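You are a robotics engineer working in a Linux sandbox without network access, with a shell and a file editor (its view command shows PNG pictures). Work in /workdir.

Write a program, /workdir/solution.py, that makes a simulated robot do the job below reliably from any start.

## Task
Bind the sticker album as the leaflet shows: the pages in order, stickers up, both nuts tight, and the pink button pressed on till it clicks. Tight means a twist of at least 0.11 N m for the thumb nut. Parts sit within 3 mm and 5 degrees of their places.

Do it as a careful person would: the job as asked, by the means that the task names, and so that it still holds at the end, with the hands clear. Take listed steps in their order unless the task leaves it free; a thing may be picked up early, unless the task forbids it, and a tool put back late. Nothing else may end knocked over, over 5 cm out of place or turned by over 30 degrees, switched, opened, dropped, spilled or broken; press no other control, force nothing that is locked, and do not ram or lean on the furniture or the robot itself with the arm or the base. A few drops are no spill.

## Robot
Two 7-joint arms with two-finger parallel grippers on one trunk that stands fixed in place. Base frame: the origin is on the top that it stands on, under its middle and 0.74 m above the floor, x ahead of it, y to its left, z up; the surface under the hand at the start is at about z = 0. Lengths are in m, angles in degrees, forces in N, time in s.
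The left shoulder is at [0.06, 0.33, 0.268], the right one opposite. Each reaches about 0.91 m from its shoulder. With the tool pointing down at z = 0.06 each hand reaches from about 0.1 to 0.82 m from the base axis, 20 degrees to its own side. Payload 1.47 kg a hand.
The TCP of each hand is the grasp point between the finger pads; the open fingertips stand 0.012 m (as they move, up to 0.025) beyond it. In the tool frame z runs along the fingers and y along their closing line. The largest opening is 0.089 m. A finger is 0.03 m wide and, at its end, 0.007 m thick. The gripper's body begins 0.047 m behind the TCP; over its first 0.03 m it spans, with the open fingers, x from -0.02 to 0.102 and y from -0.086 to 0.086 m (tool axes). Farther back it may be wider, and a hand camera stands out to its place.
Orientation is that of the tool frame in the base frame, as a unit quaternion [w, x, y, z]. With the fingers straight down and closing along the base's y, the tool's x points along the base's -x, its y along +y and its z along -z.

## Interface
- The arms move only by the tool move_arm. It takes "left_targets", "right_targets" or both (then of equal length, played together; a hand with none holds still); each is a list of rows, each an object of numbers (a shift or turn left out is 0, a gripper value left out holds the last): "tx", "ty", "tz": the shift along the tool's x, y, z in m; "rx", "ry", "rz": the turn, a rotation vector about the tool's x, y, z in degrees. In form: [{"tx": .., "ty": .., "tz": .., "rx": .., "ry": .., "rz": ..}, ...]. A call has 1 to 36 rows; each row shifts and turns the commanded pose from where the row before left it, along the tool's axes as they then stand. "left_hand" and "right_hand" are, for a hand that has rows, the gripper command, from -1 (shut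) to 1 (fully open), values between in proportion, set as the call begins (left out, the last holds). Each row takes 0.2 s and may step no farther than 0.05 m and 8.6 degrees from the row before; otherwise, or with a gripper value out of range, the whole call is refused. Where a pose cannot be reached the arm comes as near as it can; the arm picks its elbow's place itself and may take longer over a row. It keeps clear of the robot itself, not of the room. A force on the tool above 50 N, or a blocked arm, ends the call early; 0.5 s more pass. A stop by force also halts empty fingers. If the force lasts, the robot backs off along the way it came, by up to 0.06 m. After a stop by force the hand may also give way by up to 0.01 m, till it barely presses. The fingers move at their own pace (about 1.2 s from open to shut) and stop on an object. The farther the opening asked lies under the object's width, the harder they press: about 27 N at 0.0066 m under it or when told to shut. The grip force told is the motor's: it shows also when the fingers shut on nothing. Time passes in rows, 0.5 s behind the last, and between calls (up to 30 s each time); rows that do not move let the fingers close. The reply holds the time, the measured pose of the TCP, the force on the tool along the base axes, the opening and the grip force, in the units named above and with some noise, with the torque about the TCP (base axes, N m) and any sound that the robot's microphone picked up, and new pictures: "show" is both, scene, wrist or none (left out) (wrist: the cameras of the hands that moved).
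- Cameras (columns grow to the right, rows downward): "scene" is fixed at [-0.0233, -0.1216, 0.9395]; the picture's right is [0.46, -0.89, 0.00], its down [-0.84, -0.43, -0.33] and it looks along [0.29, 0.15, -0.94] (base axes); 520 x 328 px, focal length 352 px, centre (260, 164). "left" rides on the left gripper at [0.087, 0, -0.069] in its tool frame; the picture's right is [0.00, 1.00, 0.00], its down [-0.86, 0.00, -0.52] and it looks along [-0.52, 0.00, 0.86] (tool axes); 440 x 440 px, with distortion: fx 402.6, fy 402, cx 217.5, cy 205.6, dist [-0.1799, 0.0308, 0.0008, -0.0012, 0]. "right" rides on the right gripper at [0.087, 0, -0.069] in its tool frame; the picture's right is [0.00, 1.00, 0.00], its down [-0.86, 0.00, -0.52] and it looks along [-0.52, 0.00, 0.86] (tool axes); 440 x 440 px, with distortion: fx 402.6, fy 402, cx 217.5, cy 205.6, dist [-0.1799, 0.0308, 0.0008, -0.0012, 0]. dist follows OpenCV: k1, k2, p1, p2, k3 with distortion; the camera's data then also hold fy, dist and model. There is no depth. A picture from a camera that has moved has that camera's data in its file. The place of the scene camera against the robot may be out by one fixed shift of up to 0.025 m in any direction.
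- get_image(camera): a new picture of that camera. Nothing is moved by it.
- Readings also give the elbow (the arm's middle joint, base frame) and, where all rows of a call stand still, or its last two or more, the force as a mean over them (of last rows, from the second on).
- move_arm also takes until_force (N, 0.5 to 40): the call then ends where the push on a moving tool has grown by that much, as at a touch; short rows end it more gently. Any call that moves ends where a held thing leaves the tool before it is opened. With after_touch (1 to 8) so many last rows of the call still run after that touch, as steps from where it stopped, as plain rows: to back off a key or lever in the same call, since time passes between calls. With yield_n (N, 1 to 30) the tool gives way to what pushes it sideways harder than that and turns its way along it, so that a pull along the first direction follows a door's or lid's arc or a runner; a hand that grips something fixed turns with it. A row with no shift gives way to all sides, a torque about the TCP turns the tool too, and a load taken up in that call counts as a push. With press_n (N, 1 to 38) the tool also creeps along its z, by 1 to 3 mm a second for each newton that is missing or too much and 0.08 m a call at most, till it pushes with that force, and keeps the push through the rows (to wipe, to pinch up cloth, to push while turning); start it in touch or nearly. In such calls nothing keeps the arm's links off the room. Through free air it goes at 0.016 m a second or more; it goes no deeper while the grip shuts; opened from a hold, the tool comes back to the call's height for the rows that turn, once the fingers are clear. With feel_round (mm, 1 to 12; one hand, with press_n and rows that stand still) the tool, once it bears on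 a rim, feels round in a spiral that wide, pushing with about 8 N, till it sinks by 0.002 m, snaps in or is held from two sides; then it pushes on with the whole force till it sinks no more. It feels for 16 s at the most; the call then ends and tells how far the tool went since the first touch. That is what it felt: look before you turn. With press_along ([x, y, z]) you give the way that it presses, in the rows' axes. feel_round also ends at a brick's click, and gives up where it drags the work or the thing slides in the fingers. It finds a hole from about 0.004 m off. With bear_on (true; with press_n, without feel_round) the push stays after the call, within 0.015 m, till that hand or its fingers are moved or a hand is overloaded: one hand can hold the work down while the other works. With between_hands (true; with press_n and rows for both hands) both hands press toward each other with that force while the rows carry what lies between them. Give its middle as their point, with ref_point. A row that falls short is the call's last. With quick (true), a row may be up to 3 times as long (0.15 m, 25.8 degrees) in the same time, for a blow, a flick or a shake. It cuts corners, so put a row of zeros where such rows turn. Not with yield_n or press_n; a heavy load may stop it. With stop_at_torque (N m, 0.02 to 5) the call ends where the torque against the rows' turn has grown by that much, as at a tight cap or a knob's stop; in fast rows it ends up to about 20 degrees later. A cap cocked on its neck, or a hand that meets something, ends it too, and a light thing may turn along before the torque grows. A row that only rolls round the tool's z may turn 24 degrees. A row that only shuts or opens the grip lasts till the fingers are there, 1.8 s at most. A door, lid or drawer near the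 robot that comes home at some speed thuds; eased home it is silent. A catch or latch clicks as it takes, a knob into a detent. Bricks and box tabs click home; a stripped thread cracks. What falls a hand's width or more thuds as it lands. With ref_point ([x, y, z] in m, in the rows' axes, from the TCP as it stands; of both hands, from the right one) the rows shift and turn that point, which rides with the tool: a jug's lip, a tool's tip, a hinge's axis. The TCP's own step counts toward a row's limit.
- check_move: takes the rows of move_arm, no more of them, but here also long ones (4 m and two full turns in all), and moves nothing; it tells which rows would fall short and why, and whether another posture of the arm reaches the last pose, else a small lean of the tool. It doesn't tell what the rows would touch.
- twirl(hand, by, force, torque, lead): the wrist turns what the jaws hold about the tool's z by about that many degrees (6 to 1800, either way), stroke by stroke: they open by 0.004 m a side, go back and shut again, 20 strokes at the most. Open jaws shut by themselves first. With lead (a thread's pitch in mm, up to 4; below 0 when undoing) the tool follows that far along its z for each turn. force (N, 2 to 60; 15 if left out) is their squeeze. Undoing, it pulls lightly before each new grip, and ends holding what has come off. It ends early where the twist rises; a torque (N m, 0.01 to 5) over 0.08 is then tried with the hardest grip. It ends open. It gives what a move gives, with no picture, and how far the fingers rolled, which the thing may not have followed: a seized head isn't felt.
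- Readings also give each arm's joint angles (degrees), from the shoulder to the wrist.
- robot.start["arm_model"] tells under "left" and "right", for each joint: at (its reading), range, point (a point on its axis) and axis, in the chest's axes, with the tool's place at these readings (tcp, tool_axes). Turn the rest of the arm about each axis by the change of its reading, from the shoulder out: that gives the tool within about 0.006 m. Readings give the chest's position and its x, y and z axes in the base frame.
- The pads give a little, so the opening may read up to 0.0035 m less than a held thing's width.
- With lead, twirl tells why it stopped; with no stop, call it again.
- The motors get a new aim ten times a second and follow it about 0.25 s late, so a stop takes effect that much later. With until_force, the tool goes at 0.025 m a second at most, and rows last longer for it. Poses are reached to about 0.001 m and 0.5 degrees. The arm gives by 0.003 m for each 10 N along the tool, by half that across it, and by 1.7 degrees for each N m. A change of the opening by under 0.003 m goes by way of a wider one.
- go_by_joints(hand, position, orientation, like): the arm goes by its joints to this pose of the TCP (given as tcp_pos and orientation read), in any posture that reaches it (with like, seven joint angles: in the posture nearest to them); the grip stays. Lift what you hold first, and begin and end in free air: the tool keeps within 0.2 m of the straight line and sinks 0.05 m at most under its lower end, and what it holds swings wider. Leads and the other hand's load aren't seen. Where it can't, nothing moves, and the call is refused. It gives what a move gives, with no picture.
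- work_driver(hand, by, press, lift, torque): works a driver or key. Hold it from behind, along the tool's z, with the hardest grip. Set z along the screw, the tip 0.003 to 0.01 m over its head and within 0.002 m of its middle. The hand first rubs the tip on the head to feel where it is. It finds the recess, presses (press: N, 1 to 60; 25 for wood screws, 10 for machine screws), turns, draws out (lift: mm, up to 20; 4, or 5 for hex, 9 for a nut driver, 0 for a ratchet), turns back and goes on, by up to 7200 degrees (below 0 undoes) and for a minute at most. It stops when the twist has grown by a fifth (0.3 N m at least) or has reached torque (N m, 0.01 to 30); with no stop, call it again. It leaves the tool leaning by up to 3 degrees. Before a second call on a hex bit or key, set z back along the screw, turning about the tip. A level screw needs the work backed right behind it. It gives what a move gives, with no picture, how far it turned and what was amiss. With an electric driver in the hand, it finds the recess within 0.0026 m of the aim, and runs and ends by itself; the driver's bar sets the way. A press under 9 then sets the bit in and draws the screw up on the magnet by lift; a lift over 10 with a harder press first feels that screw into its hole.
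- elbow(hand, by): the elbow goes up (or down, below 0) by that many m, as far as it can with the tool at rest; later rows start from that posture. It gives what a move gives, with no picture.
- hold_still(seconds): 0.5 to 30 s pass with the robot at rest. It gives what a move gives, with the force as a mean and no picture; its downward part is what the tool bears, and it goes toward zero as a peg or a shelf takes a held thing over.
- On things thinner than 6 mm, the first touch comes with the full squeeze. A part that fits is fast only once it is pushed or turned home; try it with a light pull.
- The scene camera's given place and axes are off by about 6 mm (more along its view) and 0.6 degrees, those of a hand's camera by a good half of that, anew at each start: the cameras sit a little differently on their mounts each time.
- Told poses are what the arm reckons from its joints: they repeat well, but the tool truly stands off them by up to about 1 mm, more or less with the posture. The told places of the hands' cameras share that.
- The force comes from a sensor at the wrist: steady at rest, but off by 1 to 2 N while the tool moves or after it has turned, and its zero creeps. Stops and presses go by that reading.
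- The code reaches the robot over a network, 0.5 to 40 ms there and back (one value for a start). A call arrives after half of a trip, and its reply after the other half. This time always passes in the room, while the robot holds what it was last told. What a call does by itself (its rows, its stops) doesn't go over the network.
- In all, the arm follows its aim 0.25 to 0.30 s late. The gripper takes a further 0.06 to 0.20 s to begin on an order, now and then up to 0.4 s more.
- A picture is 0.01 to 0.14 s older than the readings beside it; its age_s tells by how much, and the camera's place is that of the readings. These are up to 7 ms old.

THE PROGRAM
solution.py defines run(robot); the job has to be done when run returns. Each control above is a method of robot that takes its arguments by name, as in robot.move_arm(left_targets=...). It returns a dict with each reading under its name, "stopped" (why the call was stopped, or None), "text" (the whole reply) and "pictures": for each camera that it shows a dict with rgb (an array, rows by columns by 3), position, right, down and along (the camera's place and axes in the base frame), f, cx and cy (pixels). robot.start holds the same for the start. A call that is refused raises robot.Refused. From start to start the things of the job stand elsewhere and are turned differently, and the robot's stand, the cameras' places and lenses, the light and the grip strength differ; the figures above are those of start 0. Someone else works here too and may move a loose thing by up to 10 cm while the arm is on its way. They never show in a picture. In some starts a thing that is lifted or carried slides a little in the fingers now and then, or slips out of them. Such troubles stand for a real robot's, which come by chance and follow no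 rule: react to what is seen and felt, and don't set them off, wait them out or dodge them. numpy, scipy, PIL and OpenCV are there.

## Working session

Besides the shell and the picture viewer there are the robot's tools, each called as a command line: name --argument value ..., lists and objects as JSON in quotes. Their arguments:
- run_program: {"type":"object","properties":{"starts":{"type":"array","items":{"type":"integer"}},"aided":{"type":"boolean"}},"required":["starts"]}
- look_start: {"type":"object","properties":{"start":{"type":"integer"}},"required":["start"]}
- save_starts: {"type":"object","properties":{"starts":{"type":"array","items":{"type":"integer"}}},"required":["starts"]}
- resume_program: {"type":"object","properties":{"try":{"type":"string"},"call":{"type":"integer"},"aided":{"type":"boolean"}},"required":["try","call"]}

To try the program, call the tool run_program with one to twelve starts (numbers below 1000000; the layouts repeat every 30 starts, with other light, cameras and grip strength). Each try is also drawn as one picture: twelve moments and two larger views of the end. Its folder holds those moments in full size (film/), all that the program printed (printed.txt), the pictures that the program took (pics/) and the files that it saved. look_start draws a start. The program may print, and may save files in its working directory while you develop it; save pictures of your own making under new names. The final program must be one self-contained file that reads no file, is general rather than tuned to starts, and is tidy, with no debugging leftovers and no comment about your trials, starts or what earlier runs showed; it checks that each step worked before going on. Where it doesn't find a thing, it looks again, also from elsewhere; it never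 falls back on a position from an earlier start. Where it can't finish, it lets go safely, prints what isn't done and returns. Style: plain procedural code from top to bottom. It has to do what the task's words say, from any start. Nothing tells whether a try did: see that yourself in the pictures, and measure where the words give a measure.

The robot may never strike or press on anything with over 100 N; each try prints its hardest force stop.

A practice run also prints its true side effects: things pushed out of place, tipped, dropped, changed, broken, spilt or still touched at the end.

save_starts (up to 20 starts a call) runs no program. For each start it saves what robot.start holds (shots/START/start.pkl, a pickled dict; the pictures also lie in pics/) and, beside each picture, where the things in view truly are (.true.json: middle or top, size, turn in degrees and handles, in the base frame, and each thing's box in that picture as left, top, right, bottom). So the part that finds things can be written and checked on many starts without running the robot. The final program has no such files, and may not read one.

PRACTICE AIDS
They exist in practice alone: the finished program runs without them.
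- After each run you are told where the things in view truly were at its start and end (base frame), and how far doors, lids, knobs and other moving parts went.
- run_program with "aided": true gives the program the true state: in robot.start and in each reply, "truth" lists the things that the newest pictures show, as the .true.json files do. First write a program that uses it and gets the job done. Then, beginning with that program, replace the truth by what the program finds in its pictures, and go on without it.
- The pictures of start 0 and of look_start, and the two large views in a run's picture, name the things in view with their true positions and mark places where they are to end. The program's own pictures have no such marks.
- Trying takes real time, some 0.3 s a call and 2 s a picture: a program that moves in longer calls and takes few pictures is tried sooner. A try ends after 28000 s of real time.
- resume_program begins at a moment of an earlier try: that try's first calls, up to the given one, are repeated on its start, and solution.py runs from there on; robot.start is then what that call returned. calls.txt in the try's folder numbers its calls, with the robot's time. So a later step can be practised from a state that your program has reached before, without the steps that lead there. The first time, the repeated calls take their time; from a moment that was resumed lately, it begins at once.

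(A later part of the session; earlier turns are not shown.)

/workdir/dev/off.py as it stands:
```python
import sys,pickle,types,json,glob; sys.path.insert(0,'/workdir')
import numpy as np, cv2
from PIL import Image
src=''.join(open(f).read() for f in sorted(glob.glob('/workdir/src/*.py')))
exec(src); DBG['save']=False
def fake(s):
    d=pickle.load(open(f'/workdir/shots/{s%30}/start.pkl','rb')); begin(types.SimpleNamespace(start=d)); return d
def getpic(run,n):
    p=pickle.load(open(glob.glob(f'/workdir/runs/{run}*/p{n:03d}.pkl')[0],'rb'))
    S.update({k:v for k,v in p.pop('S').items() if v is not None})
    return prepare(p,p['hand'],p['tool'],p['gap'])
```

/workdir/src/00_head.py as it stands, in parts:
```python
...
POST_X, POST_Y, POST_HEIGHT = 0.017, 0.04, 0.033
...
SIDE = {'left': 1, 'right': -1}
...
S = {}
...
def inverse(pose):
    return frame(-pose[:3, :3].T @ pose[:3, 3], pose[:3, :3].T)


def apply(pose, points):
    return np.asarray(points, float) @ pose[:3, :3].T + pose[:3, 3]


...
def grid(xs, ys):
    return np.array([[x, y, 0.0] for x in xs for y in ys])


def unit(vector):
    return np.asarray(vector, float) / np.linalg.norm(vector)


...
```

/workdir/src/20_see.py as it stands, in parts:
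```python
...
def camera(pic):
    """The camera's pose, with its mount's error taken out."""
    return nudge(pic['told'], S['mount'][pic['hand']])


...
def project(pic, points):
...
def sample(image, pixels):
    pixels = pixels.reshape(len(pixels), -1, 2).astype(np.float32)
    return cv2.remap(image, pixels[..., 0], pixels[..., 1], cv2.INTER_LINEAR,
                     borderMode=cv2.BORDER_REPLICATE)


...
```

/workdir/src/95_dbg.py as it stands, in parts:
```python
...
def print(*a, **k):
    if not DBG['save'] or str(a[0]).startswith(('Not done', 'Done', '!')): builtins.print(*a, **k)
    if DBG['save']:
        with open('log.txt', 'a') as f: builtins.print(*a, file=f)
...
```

```bash
cd /workdir; for s in 8 9 17 20 23 25 29; do echo == $s; grep "^TAP\|^HOME\|^SEAT bar\|^SEAT cover" runs/020_start$s/log.txt | cut -c1-120 | head -24; done
```

```text
== 8
SEAT cover [0.4 1.1 -0.9 | 0.1 -0.1 0.6] 0.96 True
SEAT bar [0.6 -0.2 1.1 | -1.6 -0.2 -0.1] 0.95 True
TAP nut [0. 0. 0.] sunk 4.4 [-0.1  0.2  1. ] [-0.1  0.3 -1.5]
HOME True -1.6 False
TAP nut [0. 0. 0.] sunk 4.2 [0.  0.5 0.8] [-0.1 -0.4 -1.2]
HOME True -1.6 False
TAP button [0. 0. 0.] sunk 4.7 [0.5 0.4 1.3] [-0.3  1.2 -1.8]
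HOME True -1.5 True
== 9
SEAT cover [0.3 0.6 -0.4 | -0.5 -0.3 -0.6] 0.92 True
SEAT bar [-0.0 0.2 0.8 | -1.6 0.3 -0.5] 1.00 True
TAP nut [0. 0. 0.] sunk 4.8 [-0.2 -0.7  0.8] [ 0.2  0.4 -1.2]
HOME True -1.2 False
TAP nut [0. 0. 0.] sunk 4.0 [-0.1  0.2  0.8] [-0.3 -0.4 -0.9]
HOME True -1.2 False
TAP button [0. 0. 0.] sunk 5.6 [0.2 0.9 0.7] [ 0.5  1.4 -1.9]
HOME True -1.7 True
== 17
SEAT cover [0.2 0.1 -0.6 | -0.2 -0.0 -0.3] 0.94 True
SEAT bar [0.7 1.0 -0.3 | -0.1 -0.0 0.1] 0.89 True
TAP nut [0. 0. 0.] sunk 4.1 [0.3 0.1 1.2] [ 0.4  0.2 -1.1]
HOME True -1.7 False
TAP nut [0. 0. 0.] sunk 4.8 [-0.7  0.1  0.4] [-0.4 -0.7 -2.1]
HOME True -1.5 False
TAP button [0. 0. 0.] sunk 4.9 [ 0.4 -0.5  0.6] [ 0.2 -1.4 -1.9]
HOME True -2.0 True
== 20
SEAT cover [-0.3 0.6 -1.2 | 0.0 -0.1 -0.1] 1.00 True
SEAT bar [0.1 -1.9 0.6 | 0.6 -0.3 -0.0] 0.99 True
TAP nut [0. 0. 0.] sunk 3.5 [ 1.2 -0.1  0.7] [ 1.7  0.3 -1.6]
HOME True -1.3 False
TAP nut [0. 0. 0.] sunk 4.6 [ 0.7 -0.1  0.9] [ 0.6  0.3 -1. ]
HOME True -1.5 False
TAP button [0. 0. 0.] sunk 5.3 [0.1 0.1 0.6] [-0.3  0.  -1.7]
HOME True -1.6 True
== 23
SEAT cover [-1.2 0.5 -1.2 | -0.0 0.1 0.1] 1.00 True
SEAT bar [-1.2 -0.0 -0.4 | -0.7 0.4 0.4] 0.98 True
TAP nut [0. 0. 0.] sunk 4.3 [-3.  -0.9  1.8] [-2.8 -0.9 -2.2]
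HOME True -1.2 False
TAP nut [0. 0. 0.] sunk 0.2 [ 0.6 -0.2  0.2] [ 0.6 -0.1 -0.4]
TAP nut [ 1.25 -1.    0.  ] sunk 0.4 [ 0.4 -0.7  0.3] [ 0.6 -0.2 -0.6]
TAP nut [ 0.5  -1.75  0.  ] sunk 0.4 [ 0.  -0.3  0.6] [ 0.9 -0.2 -0.5]
TAP nut [ 1.75 -2.25  0.  ] sunk 0.5 [ 0.4 -0.2  0.5] [ 0.6 -0.1 -0.7]
TAP nut [ 2.75 -1.25  0.  ] sunk 0.5 [ 0.5 -0.2  0.8] [0.6 0.  0. ]
TAP nut [ 3.25 -1.75  0.  ] sunk 0.6 [ 0.5 -0.6  0.5] [ 0.5 -0.1 -0.5]
TAP nut [ 3.25 -2.75  0.  ] sunk 0.6 [ 0.6 -0.3  0.4] [ 0.2 -0.1 -0.5]
TAP nut [ 2.5 -3.5  0. ] sunk 0.4 [ 0.3 -0.3  0.5] [ 0.2 -0.1 -0.5]
TAP nut [ 3.25 -3.75  0.  ] sunk 0.8 [0.4 0.1 0.9] [ 0.9 -0.2 -0.1]
TAP nut [ 4.  -0.5  0. ] sunk 0.5 [ 0.5 -0.3  0.7] [ 0.4 -0.3 -0.4]
TAP nut [ 4.   -2.75  0.  ] sunk 0.6 [ 0.3 -0.3  0.6] [ 0.1  0.  -0.6]
TAP nut [ 2.5 -4.   0. ] sunk 0.8 [ 0.2 -0.3  0.7] [ 0.4 -0.3 -0.6]
TAP nut [ 4. -4.  0.] sunk 2.4 [ 0.1 -1.1  0.7] [ 0.8 -0.2 -0.2]
TAP nut [ 4. -4.  0.] sunk 2.5 [ 0.6 -1.   0.6] [ 0.  -0.4 -0.4]
TAP nut [ 3.5 -4.   0. ] sunk 2.4 [ 1.  -0.9  0.6] [ 0.3 -0.5 -0.2]
TAP nut [ 3.5 -4.   0. ] sunk 2.5 [ 0.6 -0.6  1.2] [ 0.7 -0.1 -0.1]
TAP nut [0. 0. 0.] sunk -0.2 [-0.2 -0.7  1.5] [0.  0.  0.4]
TAP nut [-0.25 -1.    0.  ] sunk -0.1 [-0.2 -0.3  1.3] [ 0.  -0.5  0.3]
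TAP nut [ 0.75 -1.25  0.  ] sunk 0.1 [-0.1  0.   1.2] [0.  0.  0.4]
TAP nut [-1.75 -0.25  0.  ] sunk 3.8 [-0.3  0.1  1.5] [ 0.  -0.4 -0.6]
== 25
SEAT cover [0.2 -0.2 -1.0 | -0.1 -0.2 0.0] 1.00 True
SEAT bar [-0.0 -0.7 0.5 | -1.3 0.3 0.1] 0.93 True
TAP nut [0. 0. 0.] sunk 4.5 [ 0.6 -0.6  0.6] [ 0.5 -0.5 -1. ]
HOME True -1.4 False
TAP nut [0. 0. 0.] sunk 4.3 [0.3 0.  0.2] [-0.2 -0.3 -1.8]
HOME True -1.3 False
== 29
SEAT cover [-0.1 -0.8 -0.7 | -0.1 -0.2 0.8] 0.97 True
SEAT bar [0.0 0.3 0.7 | -1.2 0.0 -0.0] 0.99 True
TAP nut [0. 0. 0.] sunk 4.3 [ 0.1 -0.4  0.8] [ 0.1 -0.7 -1.5]
HOME True -1.4 False
TAP nut [0. 0. 0.] sunk 4.1 [0.4 0.1 1.4] [ 0.2 -0.4 -0.8]
TAP nut [0.75 1.   0.  ] sunk 0.4 [ 0.4 -0.4 -1.1] [ 0.4 -0.3 -1.1]
HOME True 1.7 False
```

```bash
cd /workdir; cat dev/m.py dev/z.py; grep -n -B3 "^SEAT" runs/020_start23/log.txt | grep "FIT\|SEAT" | cut -c1-110
```

```text
import sys,numpy as np,cv2,glob
from PIL import Image
# usage: m.py out cols scale rot files...
out,cols,sc,rot=sys.argv[1],int(sys.argv[2]),float(sys.argv[3]),int(sys.argv[4])
ims=[]
for f in sys.argv[5:]:
    im=np.array(Image.open(f).convert('RGB'))
    if rot: im=np.ascontiguousarray(im[::-1,::-1])
    im=cv2.resize(im,None,fx=sc,fy=sc,interpolation=cv2.INTER_CUBIC if sc>1 else cv2.INTER_AREA)
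    cv2.putText(im,f.split('/')[-1][:-4],(5,16),0,0.5,(255,255,0),1)
    ims.append(im)
H=max(i.shape[0] for i in ims);W=max(i.shape[1] for i in ims)
ims=[np.pad(i,((0,H-i.shape[0]),(0,W-i.shape[1]),(0,0))) for i in ims]
while len(ims)%cols: ims.append(ims[0]*0)
Image.fromarray(np.vstack([np.hstack(ims[i:i+cols]) for i in range(0,len(ims),cols)])).save(out)
import sys,numpy as np,cv2
from PIL import Image
# z.py out scale cols file:x0,y0,x1,y1 ...
out,sc,cols=sys.argv[1],float(sys.argv[2]),int(sys.argv[3])
ims=[]
for a in sys.argv[4:]:
    f,b=a.split(':'); x0,y0,x1,y1=map(int,b.split(','))
    im=np.array(Image.open(f).convert('RGB'))[y0:y1,x0:x1]
    im=(255*(im/255.)**0.75).astype(np.uint8)
    ims.append(cv2.resize(im,None,fx=sc,fy=sc,interpolation=cv2.INTER_CUBIC))
H=max(i.shape[0] for i in ims);W=max(i.shape[1] for i in ims)
ims=[np.pad(i,((0,H-i.shape[0]+4),(0,W-i.shape[1]+4),(0,0))) for i in ims]
while len(ims)%cols: ims.append(ims[0]*0)
Image.fromarray(np.vstack([np.hstack(ims[i:i+cols]) for i in range(0,len(ims),cols)])).save(out)
93-  FIT 14 red [371.6 60.4 15.2 | 0.1 -0.3 0.2] 0.91 203
94:SEAT red [-0.6 -0.1 -0.1 | 0.1 -0.3 0.2] 0.91 True
157-  FIT 26 orange [372.0 60.5 16.3 | 0.4 0.3 0.0] 0.97 201
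158:SEAT orange [0.0 -0.1 -1.4 | 0.4 0.3 0.2] 0.97 True
205-  FIT 30 yellow [372.3 59.8 19.9 | -0.3 -0.4 0.2] 0.98 201
206:SEAT yellow [0.1 -0.6 -0.4 | -0.3 -0.4 0.1] 0.98 True
286-  FIT 40 green [370.3 61.1 21.9 | 0.3 -0.1 -0.2] 0.98 201
287:SEAT green [-1.6 0.4 -0.8 | 0.3 -0.1 -0.0] 0.98 True
341-  FIT 45 blue [369.8 58.3 26.2 | -1.5 -0.1 0.4] 0.98 201
342:SEAT blue [-2.2 -2.4 1.1 | -1.5 -0.2 0.6] 0.98 True
391-  FIT 50 blue [371.9 60.7 27.8 | 1.8 -3.4 -0.7] 0.98 201
392:SEAT blue [-0.0 0.1 2.6 | 1.8 -3.4 -0.4] 0.98 True
719-  FIT 78 blue [370.3 61.3 26.9 | -0.1 3.8 0.3] 0.98 201
720:SEAT blue [-1.9 0.8 1.6 | -0.1 3.8 0.3] 0.98 True
794-  FIT 85 blue [370.4 62.0 24.2 | 0.2 0.4 0.2] 0.98 201
795:SEAT blue [-1.5 1.4 -0.9 | 0.2 0.4 0.4] 0.98 True
850-  FIT 91 purple [370.7 61.2 26.6 | 0.5 0.2 0.3] 1.00 204
851:SEAT purple [-1.2 0.6 -1.1 | 0.5 0.2 0.5] 1.00 True
895-  FIT 95 cover [370.8 61.1 29.4 | -0.0 0.1 -0.1] 1.00 214
896:SEAT cover [-1.2 0.5 -1.2 | -0.0 0.1 0.1] 1.00 True
924-  FIT 98 bar [387.8 60.6 36.3 | -0.7 0.4 0.2] 0.98 146
925:SEAT bar [-1.2 -0.0 -0.4 | -0.7 0.4 0.4] 0.98 True
```

```bash
cd /workdir; cat > /tmp/a.py <<'E'
exec(open('/workdir/dev/off.py').read())
fake(23)
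ims=[]
for run,n in (('020_start23',14),('020_start23',40),('020_start23',45),('020_start23',78),('020_start23',95),('020_start23',98)):
    p=getpic(run,n); A=S['album'][p['hand']]
    row=[]
    for y in (-POST_Y,POST_Y):
        c=project(p,apply(A,[[POST_X,y,POST_HEIGHT],[POST_X,y,0.02]]))
        m=c.mean(0).round().astype(int); 
        im=np.pad(p['rgb'],((50,50),(50,50),(0,0)))[m[1]+10:m[1]+90,m[0]+20:m[0]+80]
        im=cv2.resize(im,None,fx=3,fy=3,interpolation=cv2.INTER_CUBIC)
        for q in c: cv2.circle(im,tuple(((q-m+[30,40])*3+1).round().astype(int).tolist()),2,(255,0,255),-1)
        row.append(im)
    ims.append(np.vstack(row))
Image.fromarray(np.hstack(ims)).save('/tmp/a.png')
Image.fromarray(np.hstack([getpic('020_start23',n)['rgb'] for n in (45,78)])).save('/tmp/b.png')
E
python3 /tmp/a.py
```

```text
(no output)
```

View /tmp/a.png

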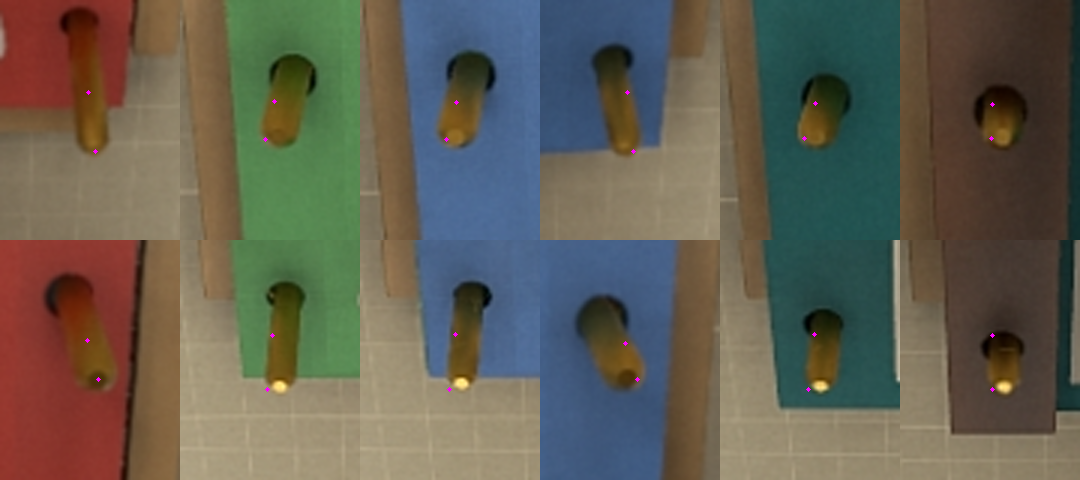

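View /tmp/b.png

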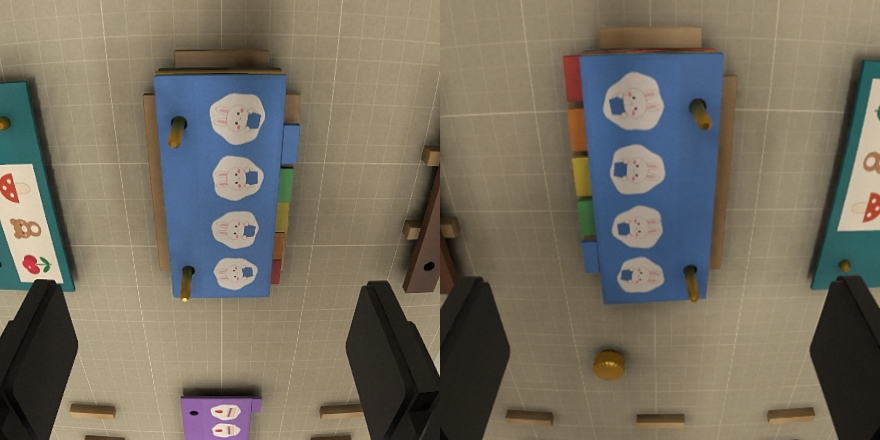

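```bash
cd /workdir; cat > dev/t6.py <<'E'
exec(open('/workdir/dev/off.py').read())
import re
def posts_shift(pic):
    album = S['album'][pic['hand']]
    eye = apply(inverse(album), camera(pic)[:3, 3])
    inner, outer = [], []
    for y in (-POST_Y, POST_Y):
        tip = np.array([POST_X, y, POST_HEIGHT - 0.001])
        side = unit(np.cross(tip - eye, [0, 0, 1]))
        end = unit(np.cross(side, tip - eye))
        axis = [tip - [0, 0, down] for down in np.linspace(0.001, 0.007, 5)]
        rim = [(p, s * side) for p in axis for s in (-1, 1)]
        rim += [(tip, np.cos(a) * side + np.sin(a) * end) for a in np.radians(np.arange(0, 181, 22.5))]
        inner += [p + (R - 0.0005) * n for p, n in rim]
        outer += [p + (R + 0.0005) * n for p, n in rim]
    shifts = grid(*[np.linspace(-0.004, 0.004, 41)] * 2)
    a, b = (sample(pic['smooth'], project(pic, apply(album, shifts[:, None] + np.array(p)))) for p in (inner, outer))
    c = np.sqrt(np.linalg.norm(a - b, axis=-1)).mean(1)
    far = np.linalg.norm(shifts - shifts[c.argmax()], axis=1) > 0.0015
    return shifts[c.argmax()], c.max(), c[far].max()
R=float(sys.argv[1])
for run in sys.argv[2:]:
    s=int(run.split('start')[1]); fake(s); L=open(f'runs/{run}/log.txt').read(); out=[]
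    for m in re.finditer(r'FIT (\d+) (\w+) .*\nSEAT \w+ \[(\S+) (\S+) ',L):
        p=getpic(run,int(m[1])); sh,c,c2=posts_shift(p)
        out.append('%s%s(%4.1f,%4.1f|%.1f,%.1f|%s,%s)'%(m[2][:2],p['hand'][0].upper(),*sh[:2]*1000,c,c2,m[3],m[4]))
    print(s,' '.join(out))
E
python3 dev/t6.py 0.002 020_start{8,9,17,20,23,25,29,6,15,27}
```

```text
8 reR( 0.0, 1.0|5.5,5.2|0.8,0.6) orL(-0.2,-1.4|6.1,5.8|-0.2,0.4) yeR( 0.0, 0.4|5.9,5.4|-0.1,-1.0) grL( 0.0,-1.2|6.5,6.2|-0.1,-0.8) blR( 0.4, 0.6|7.2,6.5|0.6,-0.2) puL(-0.2,-0.4|7.4,6.7|0.2,0.2) coL( 0.2, 0.0|6.6,5.7|0.4,1.1) baL( 0.6,-0.2|5.4,4.4|0.6,-0.2)
9 reR(-0.2, 1.4|5.7,5.1|0.4,0.2) orL( 0.2,-0.4|6.7,6.2|0.6,1.0) yeR(-0.6, 0.4|6.2,5.3|0.2,0.2) grL(-0.2,-0.8|6.4,6.0|0.4,-0.3) blR( 0.0, 0.4|7.6,6.7|0.6,0.1) puL( 0.2,-1.4|7.2,6.5|0.0,0.4) coL( 0.2,-1.2|6.8,5.8|0.3,0.6) baL( 0.4,-1.4|6.0,4.7|-0.0,0.2)
17 reR(-0.2, 1.0|6.6,6.2|0.2,-0.4) orL(-0.2,-0.6|7.4,7.0|-0.5,0.7) yeR( 0.0, 0.6|7.2,6.5|0.6,0.4) grL( 0.0,-0.4|7.2,7.0|0.5,-0.0) blR( 0.0, 1.2|8.2,7.4|0.3,0.9) puL( 0.0,-0.4|8.0,7.4|0.5,0.1) coL( 0.0,-0.6|7.6,6.4|0.2,0.1) baR( 0.8, 0.8|5.9,5.1|0.7,1.0)
20 reR(-0.4, 1.0|5.8,5.3|-0.7,0.6) orL( 0.0,-0.6|6.6,6.4|0.2,0.3) yeR(-0.4, 1.2|6.4,5.4|-0.7,0.6) grL(-0.4,-1.2|6.4,5.9|-0.5,0.8) blR( 0.0, 0.6|7.4,6.5|0.5,0.1) puL( 0.2,-0.4|7.6,6.9|-0.2,0.2) coL( 0.2,-0.4|6.9,5.8|-0.3,0.6) baL( 1.0, 0.0|5.8,4.9|0.1,-1.9)
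23 reR(-0.2, 0.8|5.7,4.9|-0.6,-0.1) orL(-0.2,-1.0|6.9,6.4|0.0,-0.1) yeR( 0.2, 0.8|6.0,5.3|0.1,-0.6) grL(-2.0,-1.0|6.7,6.3|-1.6,0.4) blL(-1.8,-1.6|7.5,7.4|-2.2,-2.4) blL(-0.8, 0.8|7.2,6.5|-0.0,0.1) blR(-1.6, 0.6|7.7,6.7|-1.9,0.8) blL(-1.6,-0.4|8.0,7.3|-1.5,1.4) puL(-1.8,-0.6|7.5,6.7|-1.2,0.6) coL(-1.6,-1.0|6.9,5.9|-1.2,0.5) baL(-1.0,-0.8|6.0,5.0|-1.2,-0.0)
25 reR(-0.2, 1.6|6.5,5.5|-0.6,0.6) orL(-0.2,-0.4|6.6,6.3|0.2,-0.1) yeR( 0.2, 0.2|7.2,6.0|0.4,-0.1) grL( 0.0,-0.6|6.6,6.2|0.4,0.8) blR(-0.4, 0.6|8.8,7.6|0.3,0.3) puL(-0.6,-1.0|7.9,7.0|-0.4,-0.6) coL(-0.2,-0.8|7.2,5.9|0.2,-0.2) baL( 0.0,-0.8|5.9,4.7|-0.0,-0.7)
29 reR(-0.2, 1.0|6.8,6.1|0.5,0.8) orL(-0.2,-0.2|6.6,6.1|0.3,1.4) yeR(-0.2, 0.8|6.8,6.1|0.4,-0.5) grL(-0.4,-0.4|6.6,6.2|0.1,0.4) blR(-0.4, 0.8|8.3,7.4|-0.3,0.5) puL(-0.4,-0.4|7.9,7.1|-0.3,0.2) coL(-0.2,-0.8|7.1,6.1|-0.1,-0.8) baL( 0.2,-0.8|5.9,4.5|0.0,0.3)
6 reR( 0.0, 1.0|6.0,5.3|-0.4,0.4) orL(-0.2,-0.6|6.3,6.2|0.1,0.1) yeR(-0.2, 0.6|6.3,5.5|0.2,0.0)
15 reR(-0.4, 0.8|5.6,4.9|-0.1,-0.9) orL(-0.2,-0.8|6.6,6.3|-0.4,0.8) yeR(-0.4, 0.2|6.2,5.3|-0.4,0.1)
27 reR(-0.2, 0.8|6.5,5.7|-0.5,0.2) orL(-0.4,-1.2|6.9,6.6|-0.2,0.1)
```

```bash
cd /workdir; cat > dev/t6.py <<'E'
exec(open('/workdir/dev/off.py').read())
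import re
def posts_shift(pic,R,dz,d,taper,L):
    album = S['album'][pic['hand']]
    eye = apply(inverse(album), camera(pic)[:3, 3])
    inner, outer = [], []
    for y in (-POST_Y, POST_Y):
        tip = np.array([POST_X, y, POST_HEIGHT - dz])
        side = unit(np.cross(tip - eye, [0, 0, 1]))
        end = unit(np.cross(side, tip - eye))
        rim = [(tip - [0, 0, down], s * side) for down in np.linspace(0.001, L, 4) for s in (-1, 1)]
        rim += [(tip, np.cos(a) * side + np.sin(a) * end) for a in np.linspace(0, np.pi, taper)]
        inner += [p + (R - d) * n for p, n in rim]
        outer += [p + (R + d) * n for p, n in rim]
    shifts = grid(*[np.linspace(-0.004, 0.004, 41)] * 2)
    a, b = (sample(pic['smooth'], project(pic, apply(album, shifts[:, None] + np.array(p)))) for p in (inner, outer))
    c = np.sqrt(np.linalg.norm(a - b, axis=-1)).mean(1)
    return shifts[c.argmax()]
P=[]
for run in sys.argv[1:]:
    s=int(run.split('start')[1]); fake(s); L=open(f'runs/{run}/log.txt').read(); out=[]
    for m in re.finditer(r'FIT (\d+) (\w+) .*\nSEAT \w+ \[(\S+) (\S+) ',L): P.append((run,int(m[1]),m[2]))
for par in ((.002,.001,.0005,9,.006),(.002,.0025,.0005,9,.005),(.0018,.002,.0004,9,.005),(.0018,.002,.0004,13,.005),(.0016,.0015,.0004,13,.005),(.0018,.0025,.0003,13,.004),(.002,.003,.0004,13,.004)):
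    r=[]
    for run,n,name in P:
        p=getpic(run,n); sh=posts_shift(p,*par)*1000; r.append((sh[0],sh[1]*SIDE[p['hand']],name=='bar'))
    r=np.array(r); b=r[:,2]>0
    print(par,'x %.2f±%.2f  y %.2f±%.2f max %.1f %.1f | bar'%(r[~b,0].mean(),r[~b,0].std(),r[~b,1].mean(),r[~b,1].std(),*np.abs(r[~b,:2]).max(0)),r[b,:2].mean(0),r[b,:2].std(0))
E
python3 dev/t6.py 020_start{8,9,17,20,25,29,6,15,27}
```

```text
(0.002, 0.001, 0.0005, 9, 0.006) x -0.14±0.22  y -0.74±0.37 max 0.6 1.6 | bar [ 0.47 -0.77] [0.3  0.44]
(0.002, 0.0025, 0.0005, 9, 0.005) x 0.06±0.24  y 0.27±0.37 max 0.6 1.0 | bar [0.53 0.4 ] [0.22 0.5 ]
(0.0018, 0.002, 0.0004, 9, 0.005) x 0.04±0.31  y 0.27±0.37 max 0.8 1.0 | bar [0.6  0.27] [0.31 0.54]
(0.0018, 0.002, 0.0004, 13, 0.005) x 0.02±0.29  y 0.26±0.36 max 0.6 1.0 | bar [0.53 0.3 ] [0.32 0.53]
(0.0016, 0.0015, 0.0004, 13, 0.005) x 0.04±0.40  y 0.21±0.37 max 0.8 1.0 | bar [0.53 0.2 ] [0.39 0.52]
(0.0018, 0.0025, 0.0003, 13, 0.004) x 0.09±0.33  y 0.58±0.36 max 0.8 1.4 | bar [0.6  0.63] [0.35 0.56]
(0.002, 0.003, 0.0004, 13, 0.004) x 0.09±0.24  y 0.55±0.40 max 0.6 1.2 | bar [0.53 0.73] [0.32 0.54]
```

```bash
cd /workdir; sed -n '288,800p' runs/020_start23/log.txt | grep -v "PIC\|FIT" | grep -v "swing\|park\|look<\|set_gap<sight\|travel<" | sed 's/stopped in row \([0-9]*\) ([a-z]* hand): the force on the tool changed.*/TOUCH/; s/ el[-0-9.]* J4,7=[-0-9,]*//; s/ e \[[^]]*\]//; s/<bind_flat//; s/<thread_flat//' | awk '!/settle/' | cut -c1-125 | head -120
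```

```text
  .202 287s r take_flat [474.5 -164.6 54.0] y-90 s0 F [-0.1, 0.0, -0.3] g61.7/0 
  .203 290s r feel<take_flat [474.3 -164.3 34.0] y-90 s0 F [-0.1, -0.1, 0.1] g61.7/0 
  .204 291s r set_gap<take_flat [474.3 -164.3 34.1] y-90 s0 F [-0.2, 0.0, 0.3] g52.1/28 
  .205 292s r rise<take_flat [474.1 -164.3 43.4] y-90 s0 F [0.0, -0.1, -0.2] g52.1/28 
  .206 293s r rise [474.1 -163.7 77.0] y-90 s0 F [-0.1, 0.1, -0.3] g52.1/28 
  .207 296s r carry [373.1 60.2 76.6] y-90 s0 F [0.0, -0.5, -0.1] g43.6/2 
NOT SEATED blue False
  .208 296s r rise [374.1 60.8 76.8] y-90 s0 e None F [0.9, 0.0, -0.3] g39.6/0 stopped in row 1 (right hand): the held thing 
  .209 298s r set_gap<glance [373.0 60.8 76.1] y-90 s0 F [0.0, 0.0, 0.0] g88.8/0 
  .210 300s r glance [372.9 60.6 249.4] y-90 s0 F [0.0, -0.2, -0.4] g88.8/0 
  .216 309s l take_flat [370.1 60.6 60.6] y90 s0 F [-0.2, -0.6, 0.2] g61.7/0 
  .217 311s l feel<take_flat [370.4 61.0 42.4] y90 s0 F [-0.3, -0.1, 1.0] g62.0/0 TOUCH
  .218 312s l take_flat [370.4 61.1 44.0] y90 s0 F [0.0, 0.2, 0.1] g61.7/0 
  .219 313s l set_gap<take_flat [370.2 60.8 44.9] y90 s0 F [-1.1, 0.5, 2.8] g51.2/28 
  .220 314s l rise<take_flat [369.6 61.1 54.8] y90 s0 F [0.3, 0.2, -1.0] g51.2/28 
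  .221 315s l rise [370.3 61.6 81.5] y90 s0 F [0.5, -0.1, -1.1] g51.2/28 
  .222 315s l carry [372.7 60.8 82.0] y90 s0 F [0.4, 0.0, -1.0] g51.2/28 
HELD blue [2.5 -0.7 15.9 | 0.4 -11.3 -89.7]
  .224 317s l thread_flat [374.7 60.3 74.3] y90 s11 F [0.0, 0.3, -0.8] g51.2/28 
  .225 318s l feel [374.9 60.4 66.1] y90 s11 F [0.0, -0.3, -0.6] g51.2/28 
  .232 325s l feel [374.7 59.2 58.0] y90 s11 F [0.0, 0.1, -0.9] g51.2/28 
  .233 326s l feel [374.8 59.4 52.9] y90 s11 F [-0.1, -0.1, 0.4] g51.2/27 
  .234 327s l set_gap [374.8 59.4 52.9] y90 s11 F [0.4, 0.2, -0.2] g58.7/0 
  .235 328s l rise<is_seated [374.1 59.4 85.2] y90 s11 F [0.2, 0.1, -0.3] g58.7/0 
  .236 330s l is_seated [372.0 55.3 109.7] y90 s0 F [0.5, 0.1, -0.4] g88.8/0 
SEAT blue [-2.2 -2.4 1.1 | -1.5 -0.2 0.6] 0.98 True
NOT SEATED blue True
  .238 332s l glance [372.4 55.3 250.6] y90 s0 F [0.5, -0.1, -0.3] g88.8/0 
  .243 337s l take_flat [370.0 58.5 63.7] y90 s0 F [0.2, -0.4, 0.4] g62.0/0 
  .244 339s l feel<take_flat [370.4 58.2 43.7] y90 s0 F [0.3, 0.5, 1.4] g62.0/0 TOUCH
  .245 340s l take_flat [370.1 58.1 45.9] y90 s0 F [0.1, 0.2, -0.4] g62.0/0 
  .246 342s l set_gap<take_flat [372.1 57.7 51.3] y90 s0 F [-0.8, 2.4, 11.1] g42.9/11 
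  .247 344s l set_gap<take_flat [372.9 57.8 52.4] y90 s0 F [-0.2, -0.3, -0.4] g62.0/0 
  .248 345s l rise<take_flat [369.7 58.2 94.2] y91 s0 F [-0.1, -0.1, -0.3] g62.0/0 
  .249 346s l set_gap<take_flat [369.9 58.0 94.3] y91 s0 F [0.1, -0.2, -0.3] g88.8/0 
  .250 347s l rise<travel [369.6 58.5 150.0] y91 s0 F [0.2, 0.6, -0.5] g88.8/0 
  .254 350s l take_flat [369.1 75.4 62.0] y90 s0 F [0.0, 0.1, -0.5] g62.0/0 
  .255 353s l feel<take_flat [369.3 75.6 41.9] y90 s0 F [-1.3, 1.0, 2.2] g62.4/1 
  .256 354s l set_gap<take_flat [369.0 75.0 43.6] y90 s1 F [-4.0, 1.5, 9.1] g51.2/28 
  .257 355s l rise<take_flat [369.0 75.3 53.4] y90 s0 F [-0.3, 0.0, -1.1] g50.8/26 
  .258 356s l rise [369.2 75.7 79.3] y90 s0 F [-0.3, 0.2, -0.9] g50.8/26 
  .259 357s l carry [371.7 76.2 78.9] y90 s2 F [-0.2, -0.1, -0.7] g50.8/25 
HELD blue [2.5 15.2 11.7 | -1.2 -14.2 -90.8]
  .261 359s l thread_flat [374.2 75.1 69.4] y89 s14 F [0.0, 0.0, -0.8] g50.8/26 
  .262 360s l feel [374.2 75.4 61.1] y89 s14 F [-0.1, 0.2, -0.6] g50.8/25 
  .269 367s l feel [374.3 76.0 53.9] y89 s14 F [0.3, 0.3, -0.5] g50.8/26 
  .270 368s l feel [374.4 75.9 54.0] y89 s14 F [0.1, 0.1, -0.9] g50.8/25 
  .271 369s l set_gap [374.5 75.9 54.1] y89 s14 F [-0.1, -0.1, 0.0] g58.4/0 
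  .272 370s l rise<is_seated [374.0 75.9 84.9] y89 s14 F [-0.4, -0.2, -0.2] g58.4/0 
  .273 372s l is_seated [372.1 55.8 110.1] y89 s0 F [0.5, 0.0, -0.4] g88.8/0 
SEAT blue [-0.0 0.1 2.6 | 1.8 -3.4 -0.4] 0.98 True
NOT SEATED blue True
  .275 374s l glance [371.7 56.4 249.9] y89 s0 F [-0.7, 0.0, -0.8] g88.8/0 
  .280 379s l take_flat [372.4 60.1 65.6] y89 s0 F [-0.2, -0.2, -0.5] g62.0/0 
  .281 382s l feel<take_flat [372.3 60.4 43.4] y89 s0 F [-0.2, 0.6, 0.8] g62.0/0 TOUCH
  .282 383s l take_flat [372.2 60.3 45.3] y89 s0 F [0.1, 0.0, -0.3] g62.0/0 
  .283 384s l set_gap<take_flat [372.7 59.9 47.5] y90 s0 F [-1.1, 0.8, 4.7] g51.2/28 
  .284 385s l rise<take_flat [372.5 60.0 57.5] y89 s0 F [-0.2, -0.1, -0.7] g51.2/27 
  .285 386s l rise [371.5 60.7 81.0] y89 s0 F [0.3, 0.3, -0.9] g51.2/27 
  .286 387s l carry [373.8 61.2 80.9] y90 s4 F [-0.5, -0.2, -0.8] g51.2/27 
HELD blue [3.3 0.2 15.5 | 1.7 -12.8 -89.6]
  .288 388s l thread_flat [375.3 60.9 73.7] y90 s13 F [-0.6, 0.1, -0.7] g51.2/27 
  .289 390s l feel [375.5 60.9 65.8] y90 s13 F [0.5, -0.3, -0.7] g51.2/27 
  .291 392s l feel [375.1 60.9 59.8] y90 s13 e None F [0.0, 0.1, -0.5] g39.9/0 stopped in row 8 (left hand): the held thing l
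BLOCKED blue
  .292 394s l rise [375.0 61.2 77.8] y90 s13 F [-0.3, 0.0, -0.4] g39.9/0 
  .293 395s l thread_flat [375.1 61.0 77.8] y90 s13 F [0.0, 0.1, -0.2] g39.9/0 
NOT SEATED blue False
  .294 395s l rise [375.0 60.8 100.8] y90 s13 F [-0.1, 0.2, -0.3] g39.9/0 
  .295 397s l set_gap<glance [375.2 60.7 100.3] y90 s13 F [0.1, 0.0, -0.2] g88.8/0 
  .296 398s l glance [375.3 61.3 250.4] y90 s0 F [0.2, 0.2, -0.5] g88.8/0 
  .301 403s l take_flat [366.9 59.5 66.7] y92 s0 F [0.0, 0.0, 0.0] g62.0/0 
  .302 405s l feel<take_flat [366.8 58.8 46.8] y92 s0 F [-0.1, -0.1, 1.3] g62.0/0 TOUCH
  .303 406s l take_flat [366.3 59.3 48.3] y92 s0 F [-0.3, 0.1, 0.2] g62.0/0 
  .304 407s l set_gap<take_flat [366.0 59.1 48.8] y91 s0 F [-2.2, -0.2, 2.3] g52.1/28 
  .305 408s l rise<take_flat [366.3 59.8 58.6] y92 s0 F [0.2, 0.2, -0.2] g52.1/29 
  .306 409s l rise [365.7 59.6 81.2] y92 s0 F [-0.6, 0.2, -0.4] g52.1/28 
  .307 410s l carry [370.0 59.9 81.5] y89 s5 F [-0.1, 0.4, -0.2] g52.1/28 
HELD blue [-0.1 -1.1 20.0 | 0.1 -1.9 -90.1]
  .309 411s l thread_flat [371.6 59.8 78.5] y90 s2 F [0.1, 0.1, -0.1] g52.1/28 
  .310 412s l feel [371.5 59.9 70.4] y90 s2 F [-0.3, -0.2, -0.1] g52.1/27 
  .312 415s l feel [372.4 59.4 67.5] y90 s2 F [0.1, 0.4, 0.8] g52.1/28 TOUCH
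BLOCKED blue
  .313 416s l rise [371.4 59.7 82.6] y90 s2 F [0.4, 0.2, -0.2] g52.1/28 
  .314 417s l thread_flat [371.4 59.6 82.4] y90 s2 F [0.1, 0.2, -0.3] g52.1/28 
HELD blue [-0.2 -1.7 20.4 | 0.1 -1.9 -90.1]
  .316 419s l thread_flat [371.7 59.0 78.6] y90 s2 F [0.4, -0.1, 0.1] g52.1/28 
  .317 420s l feel [371.9 58.8 70.3] y90 s2 F [-0.6, 0.0, -0.4] g52.1/28 
  .319 423s l feel [371.9 58.7 67.5] y90 s1 F [0.1, 0.4, 0.3] g52.1/28 TOUCH
BLOCKED blue
  .320 424s l rise [371.5 59.0 82.5] y90 s2 F [0.2, 0.3, 0.0] g52.1/28 
  .321 425s l thread_flat [371.6 58.8 82.6] y90 s2 F [0.4, 0.3, -0.2] g52.1/28 
HELD blue [-0.1 -1.7 20.3 | 0.0 -2.0 -90.1]
  .323 427s l thread_flat [372.4 60.0 78.1] y90 s2 F [-0.3, 0.4, -0.2] g52.1/28 
  .324 428s l feel [371.5 60.7 70.3] y90 s2 F [0.0, 0.1, -0.1] g52.1/28 
  .331 434s l feel [372.8 59.6 67.4] y90 s2 F [-0.3, 0.3, 1.2] g52.1/28 TOUCH
BLOCKED blue
  .332 436s l rise [372.0 59.9 82.7] y90 s2 F [-0.9, 0.1, -0.4] g52.1/28 
  .333 436s l thread_flat [372.6 59.3 83.0] y90 s2 F [-0.3, 0.3, -0.2] g52.1/28 
HELD blue [0.2 -1.3 20.1 | 0.1 -2.0 -90.1]
  .335 438s l thread_flat [372.1 57.8 78.8] y90 s2 F [0.0, 0.4, 0.4] g52.1/28 
  .336 439s l feel [372.6 57.6 70.4] y90 s2 F [0.1, -0.1, -0.6] g52.1/28 
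  .342 444s l feel [371.8 57.3 67.6] y90 s2 F [-0.6, 0.3, 1.4] g52.1/28 TOUCH
BLOCKED blue
  .343 446s l rise [371.3 57.5 82.5] y90 s2 F [0.1, 0.4, -0.2] g52.1/28 
  .344 447s l thread_flat [372.0 58.9 82.3] y90 s2 F [-0.4, 0.1, -0.3] g52.1/28 
HELD blue [-0.2 -1.6 20.2 | 0.1 -2.0 -90.1]
  .346 448s l thread_flat [372.0 58.4 78.1] y90 s2 F [-0.2, 0.6, 0.0] g52.1/28 
  .347 449s l feel [372.5 58.6 70.1] y90 s2 F [0.2, 0.0, 0.3] g52.1/28 
  .352 454s l feel [373.1 58.5 67.6] y90 s2 F [-0.5, 0.0, 1.3] g52.1/28 TOUCH
BLOCKED blue
  .353 456s l rise [372.8 59.0 81.8] y90 s2 F [0.3, -0.2, -0.3] g52.1/28 
  .354 456s l thread_flat [371.9 58.6 82.7] y90 s2 F [0.2, 0.0, -0.7] g52.1/28 
HELD blue [-0.1 -1.7 20.2 | 0.1 -2.0 -90.1]
  .356 458s l thread_flat [370.7 59.3 78.3] y90 s2 F [-0.1, -0.1, -0.4] g52.1/28 
  .357 459s l feel [370.5 59.3 70.2] y90 s2 F [0.0, 0.2, 0.0] g52.1/28 
  .359 462s l feel [371.0 58.9 67.5] y90 s2 F [-0.2, 0.1, 1.1] g52.1/28 TOUCH
BLOCKED blue
  .360 463s l rise [370.3 59.4 82.4] y90 s2 F [-0.3, 0.0, 0.0] g52.1/28 
  .361 464s l thread_flat [371.7 58.9 82.3] y90 s2 F [-0.3, 0.0, 0.2] g52.1/28 
```

```bash
cd /workdir; grep -n "PLAN\|^ROUND\|STATE" runs/020_start9/log.txt | cut -c1-170; n=$(grep -n "PLAN button" runs/020_start9/log.txt | head -1 | cut -d: -f1); sed -n "$n,+24p" runs/020_start9/log.txt | cut -c1-230
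```

```text
59:STATE cal at call 33
356:STATE  at call 243
373:ROUND nut [50, 51, 52] [175.2 194.2   6.2] tilt 2 to -143 err 0.16 cost 8.2 next (np.float64(26.2), 53) [1.0, 1.0, 1.0]
374:PLAN nut -4.47 right yaw 135 lean 0 put None held [-0.   0.  19.8] left 0
379:PLAN nut -4.44 right yaw 120 lean 0 put None held [ 0.   0.  19.8] left 0
423:STATE nut-40 at call 300
446:ROUND nut [54, 55, 56] [297.2 147.8  16.5] tilt 2 to -161 err 0.14 cost 4.0 next (np.float64(17.3), 46) [1.0, 1.0, 1.0]
447:PLAN nut -4.75 left yaw -180 lean 0 put None held [ 0.   0.  18.5] left 0
493:STATE nut+40 at call 361
510:ROUND button [57, 58, 59] [568.5 106.7   8.7] tilt 96 to -176 err 0.20 cost 36.5 next (np.float64(49.5), 87) [0.3, 0.0, 1.0]
511:PLAN button 1.61 left yaw 4 lean 0 put -65 held [-9.   0.  17.4] left 31
544:ROUND button [61, 62, 63] [459.7  -8.1  15.5] tilt 3 to 153 err 0.10 cost 0.4 next (np.float64(11.4), 62) [1.0, 1.0, 1.0]
545:PLAN button -4.72 right yaw -135 lean 0 put None held [ 0.  -0.  19.5] left 0
PLAN button 1.61 left yaw 4 lean 0 put -65 held [-9.   0.  17.4] left 31
  .375 849s l set_gap<fetch_round [525.5 88.4 71.3] y22 s0 e [ 0.3 -0.1  0.3] F [-0.2, -0.2, -0.3] g26.9/0 el0.28 J4,7=115,-126 
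  .376 850s l rise<travel [524.6 89.1 149.6] y22 s0 e [-0.6  0.6 -0.4] F [-0.3, -0.1, -0.6] g26.9/0 el0.29 J4,7=112,-128 
  .377 851s l swing<travel [559.9 106.3 150.0] y4 s0 e [0.4 0.2 0. ] F [-0.2, -0.2, -0.4] g26.9/0 el0.29 J4,7=105,-149 
  .378 852s l travel<fetch_round [560.0 106.2 71.5] y4 s0 e [0.5 0.1 0.5] F [0.0, 0.0, -0.1] g26.9/0 el0.28 J4,7=109,-147 
  .379 854s l settle<grip_round [559.6 106.0 44.4] y4 s0 e [ 0.1 -0.1  0.4] F [-0.3, 0.2, -0.3] g26.9/0 el0.28 J4,7=110,-146 
  .380 856s l feel<grip_round [559.6 105.8 26.4] y4 s0 e [ 0.1 -0.3  0.4] F [0.3, -0.3, 0.0] g26.9/0 el0.27 J4,7=110,-146 
  .381 857s l set_gap<grip_round [559.6 105.8 26.3] y4 s0 e [ 0.1 -0.3  0.3] F [0.0, -0.2, -0.2] g17.6/25 el0.27 J4,7=110,-146 
  .382 859s l rise<grip_round [559.6 105.8 38.5] y4 s0 e [ 0.1 -0.3  0.2] F [0.1, -0.2, -0.2] g17.6/26 el0.27 J4,7=110,-146 
  .383 860s l rise<carry_low [559.0 106.0 46.3] y4 s0 e [-0.5 -0.1 -0. ] F [0.1, -0.2, -0.5] g17.6/26 el0.28 J4,7=110,-146 
  .384 867s l carry_low<fetch_round [458.3 -2.6 61.6] y139 s64 e [2.1 2.4 2.8] F [5.1, -3.0, 10.9] g17.6/26 el0.35 J4,7=146,-56 
  .385 867s l feel<lay_down [456.2 -3.1 62.4] y139 s64 e [-2.1 -0.5 -0. ] F [0.8, 0.5, 2.3] g17.6/25 el0.35 J4,7=146,-56 stopped in row 1 (left hand): the force on the tool changed by as much as was asked; the commanded pose now l
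  .386 869s l set_gap<lay_down [455.9 -3.5 62.7] y139 s64 e [-2.4 -0.9  0.3] F [1.0, 2.3, 4.4] g29.4/0 el0.35 J4,7=146,-56 
  .387 870s l rise<lay_down [455.6 -4.5 92.3] y140 s65 e [-2.7 -1.9 -0.4] F [0.0, 0.0, -0.1] g29.4/0 el0.36 J4,7=148,-55 
  .388 872s l set_gap<glance [455.5 -4.6 92.4] y140 s65 e [-2.8 -2.  -0.3] F [0.0, -0.1, -0.2] g89.0/0 el0.36 J4,7=148,-55 
  .389 875s l glance<fetch_round [453.4 -0.7 248.8] y140 s1 e [-4.9  1.9 -1.2] F [0.1, 0.1, -0.2] g89.0/0 el0.22 J4,7=57,-152 
  .390 877s l look<glance [453.8 -1.3 249.7] y140 s1 e [ 0.4 -0.6  0.9] F [0.2, 0.1, -0.4] g89.0/0 el0.22 J4,7=56,-153 
  PIC 60
  .391 882s l swing<park [450.0 510.3 380.2] y90 s0 e [0.  0.1 0.2] F [-0.2, 0.2, 0.0] g89.0/0 el0.34 J4,7=102,-114 
  .392 884s r swing<travel [465.7 -12.8 150.1] y-142 s0 e [0.2 0.1 0.1] F [-0.2, 0.8, -0.1] g88.3/0 el-0.27 J4,7=114,3 
  .393 886s r travel<measure_round [466.4 -12.5 80.9] y-142 s0 e [ 0.9  0.4 -0.1] F [0.0, 0.6, 0.0] g88.3/0 el-0.26 J4,7=117,5 
  .394 886s r look<measure_round [466.1 -12.7 80.9] y-142 s0 e [ 0.6  0.2 -0.1] F [-0.3, 0.5, 0.0] g88.3/0 el-0.26 J4,7=117,5 
  PIC 61
  .395 888s r rise<travel [465.4 -13.2 149.6] y-142 s0 e [-0.1 -0.3 -0.4] F [-0.8, 0.5, -0.4] g88.3/0 el-0.27 J4,7=114,3 
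  .396 889s r swing<travel [465.5 -12.8 150.4] y-97 s0 e [-0.   0.1  0.4] F [-0.1, 0.8, -0.3] g88.3/0 el-0.27 J4,7=114,-42 
```

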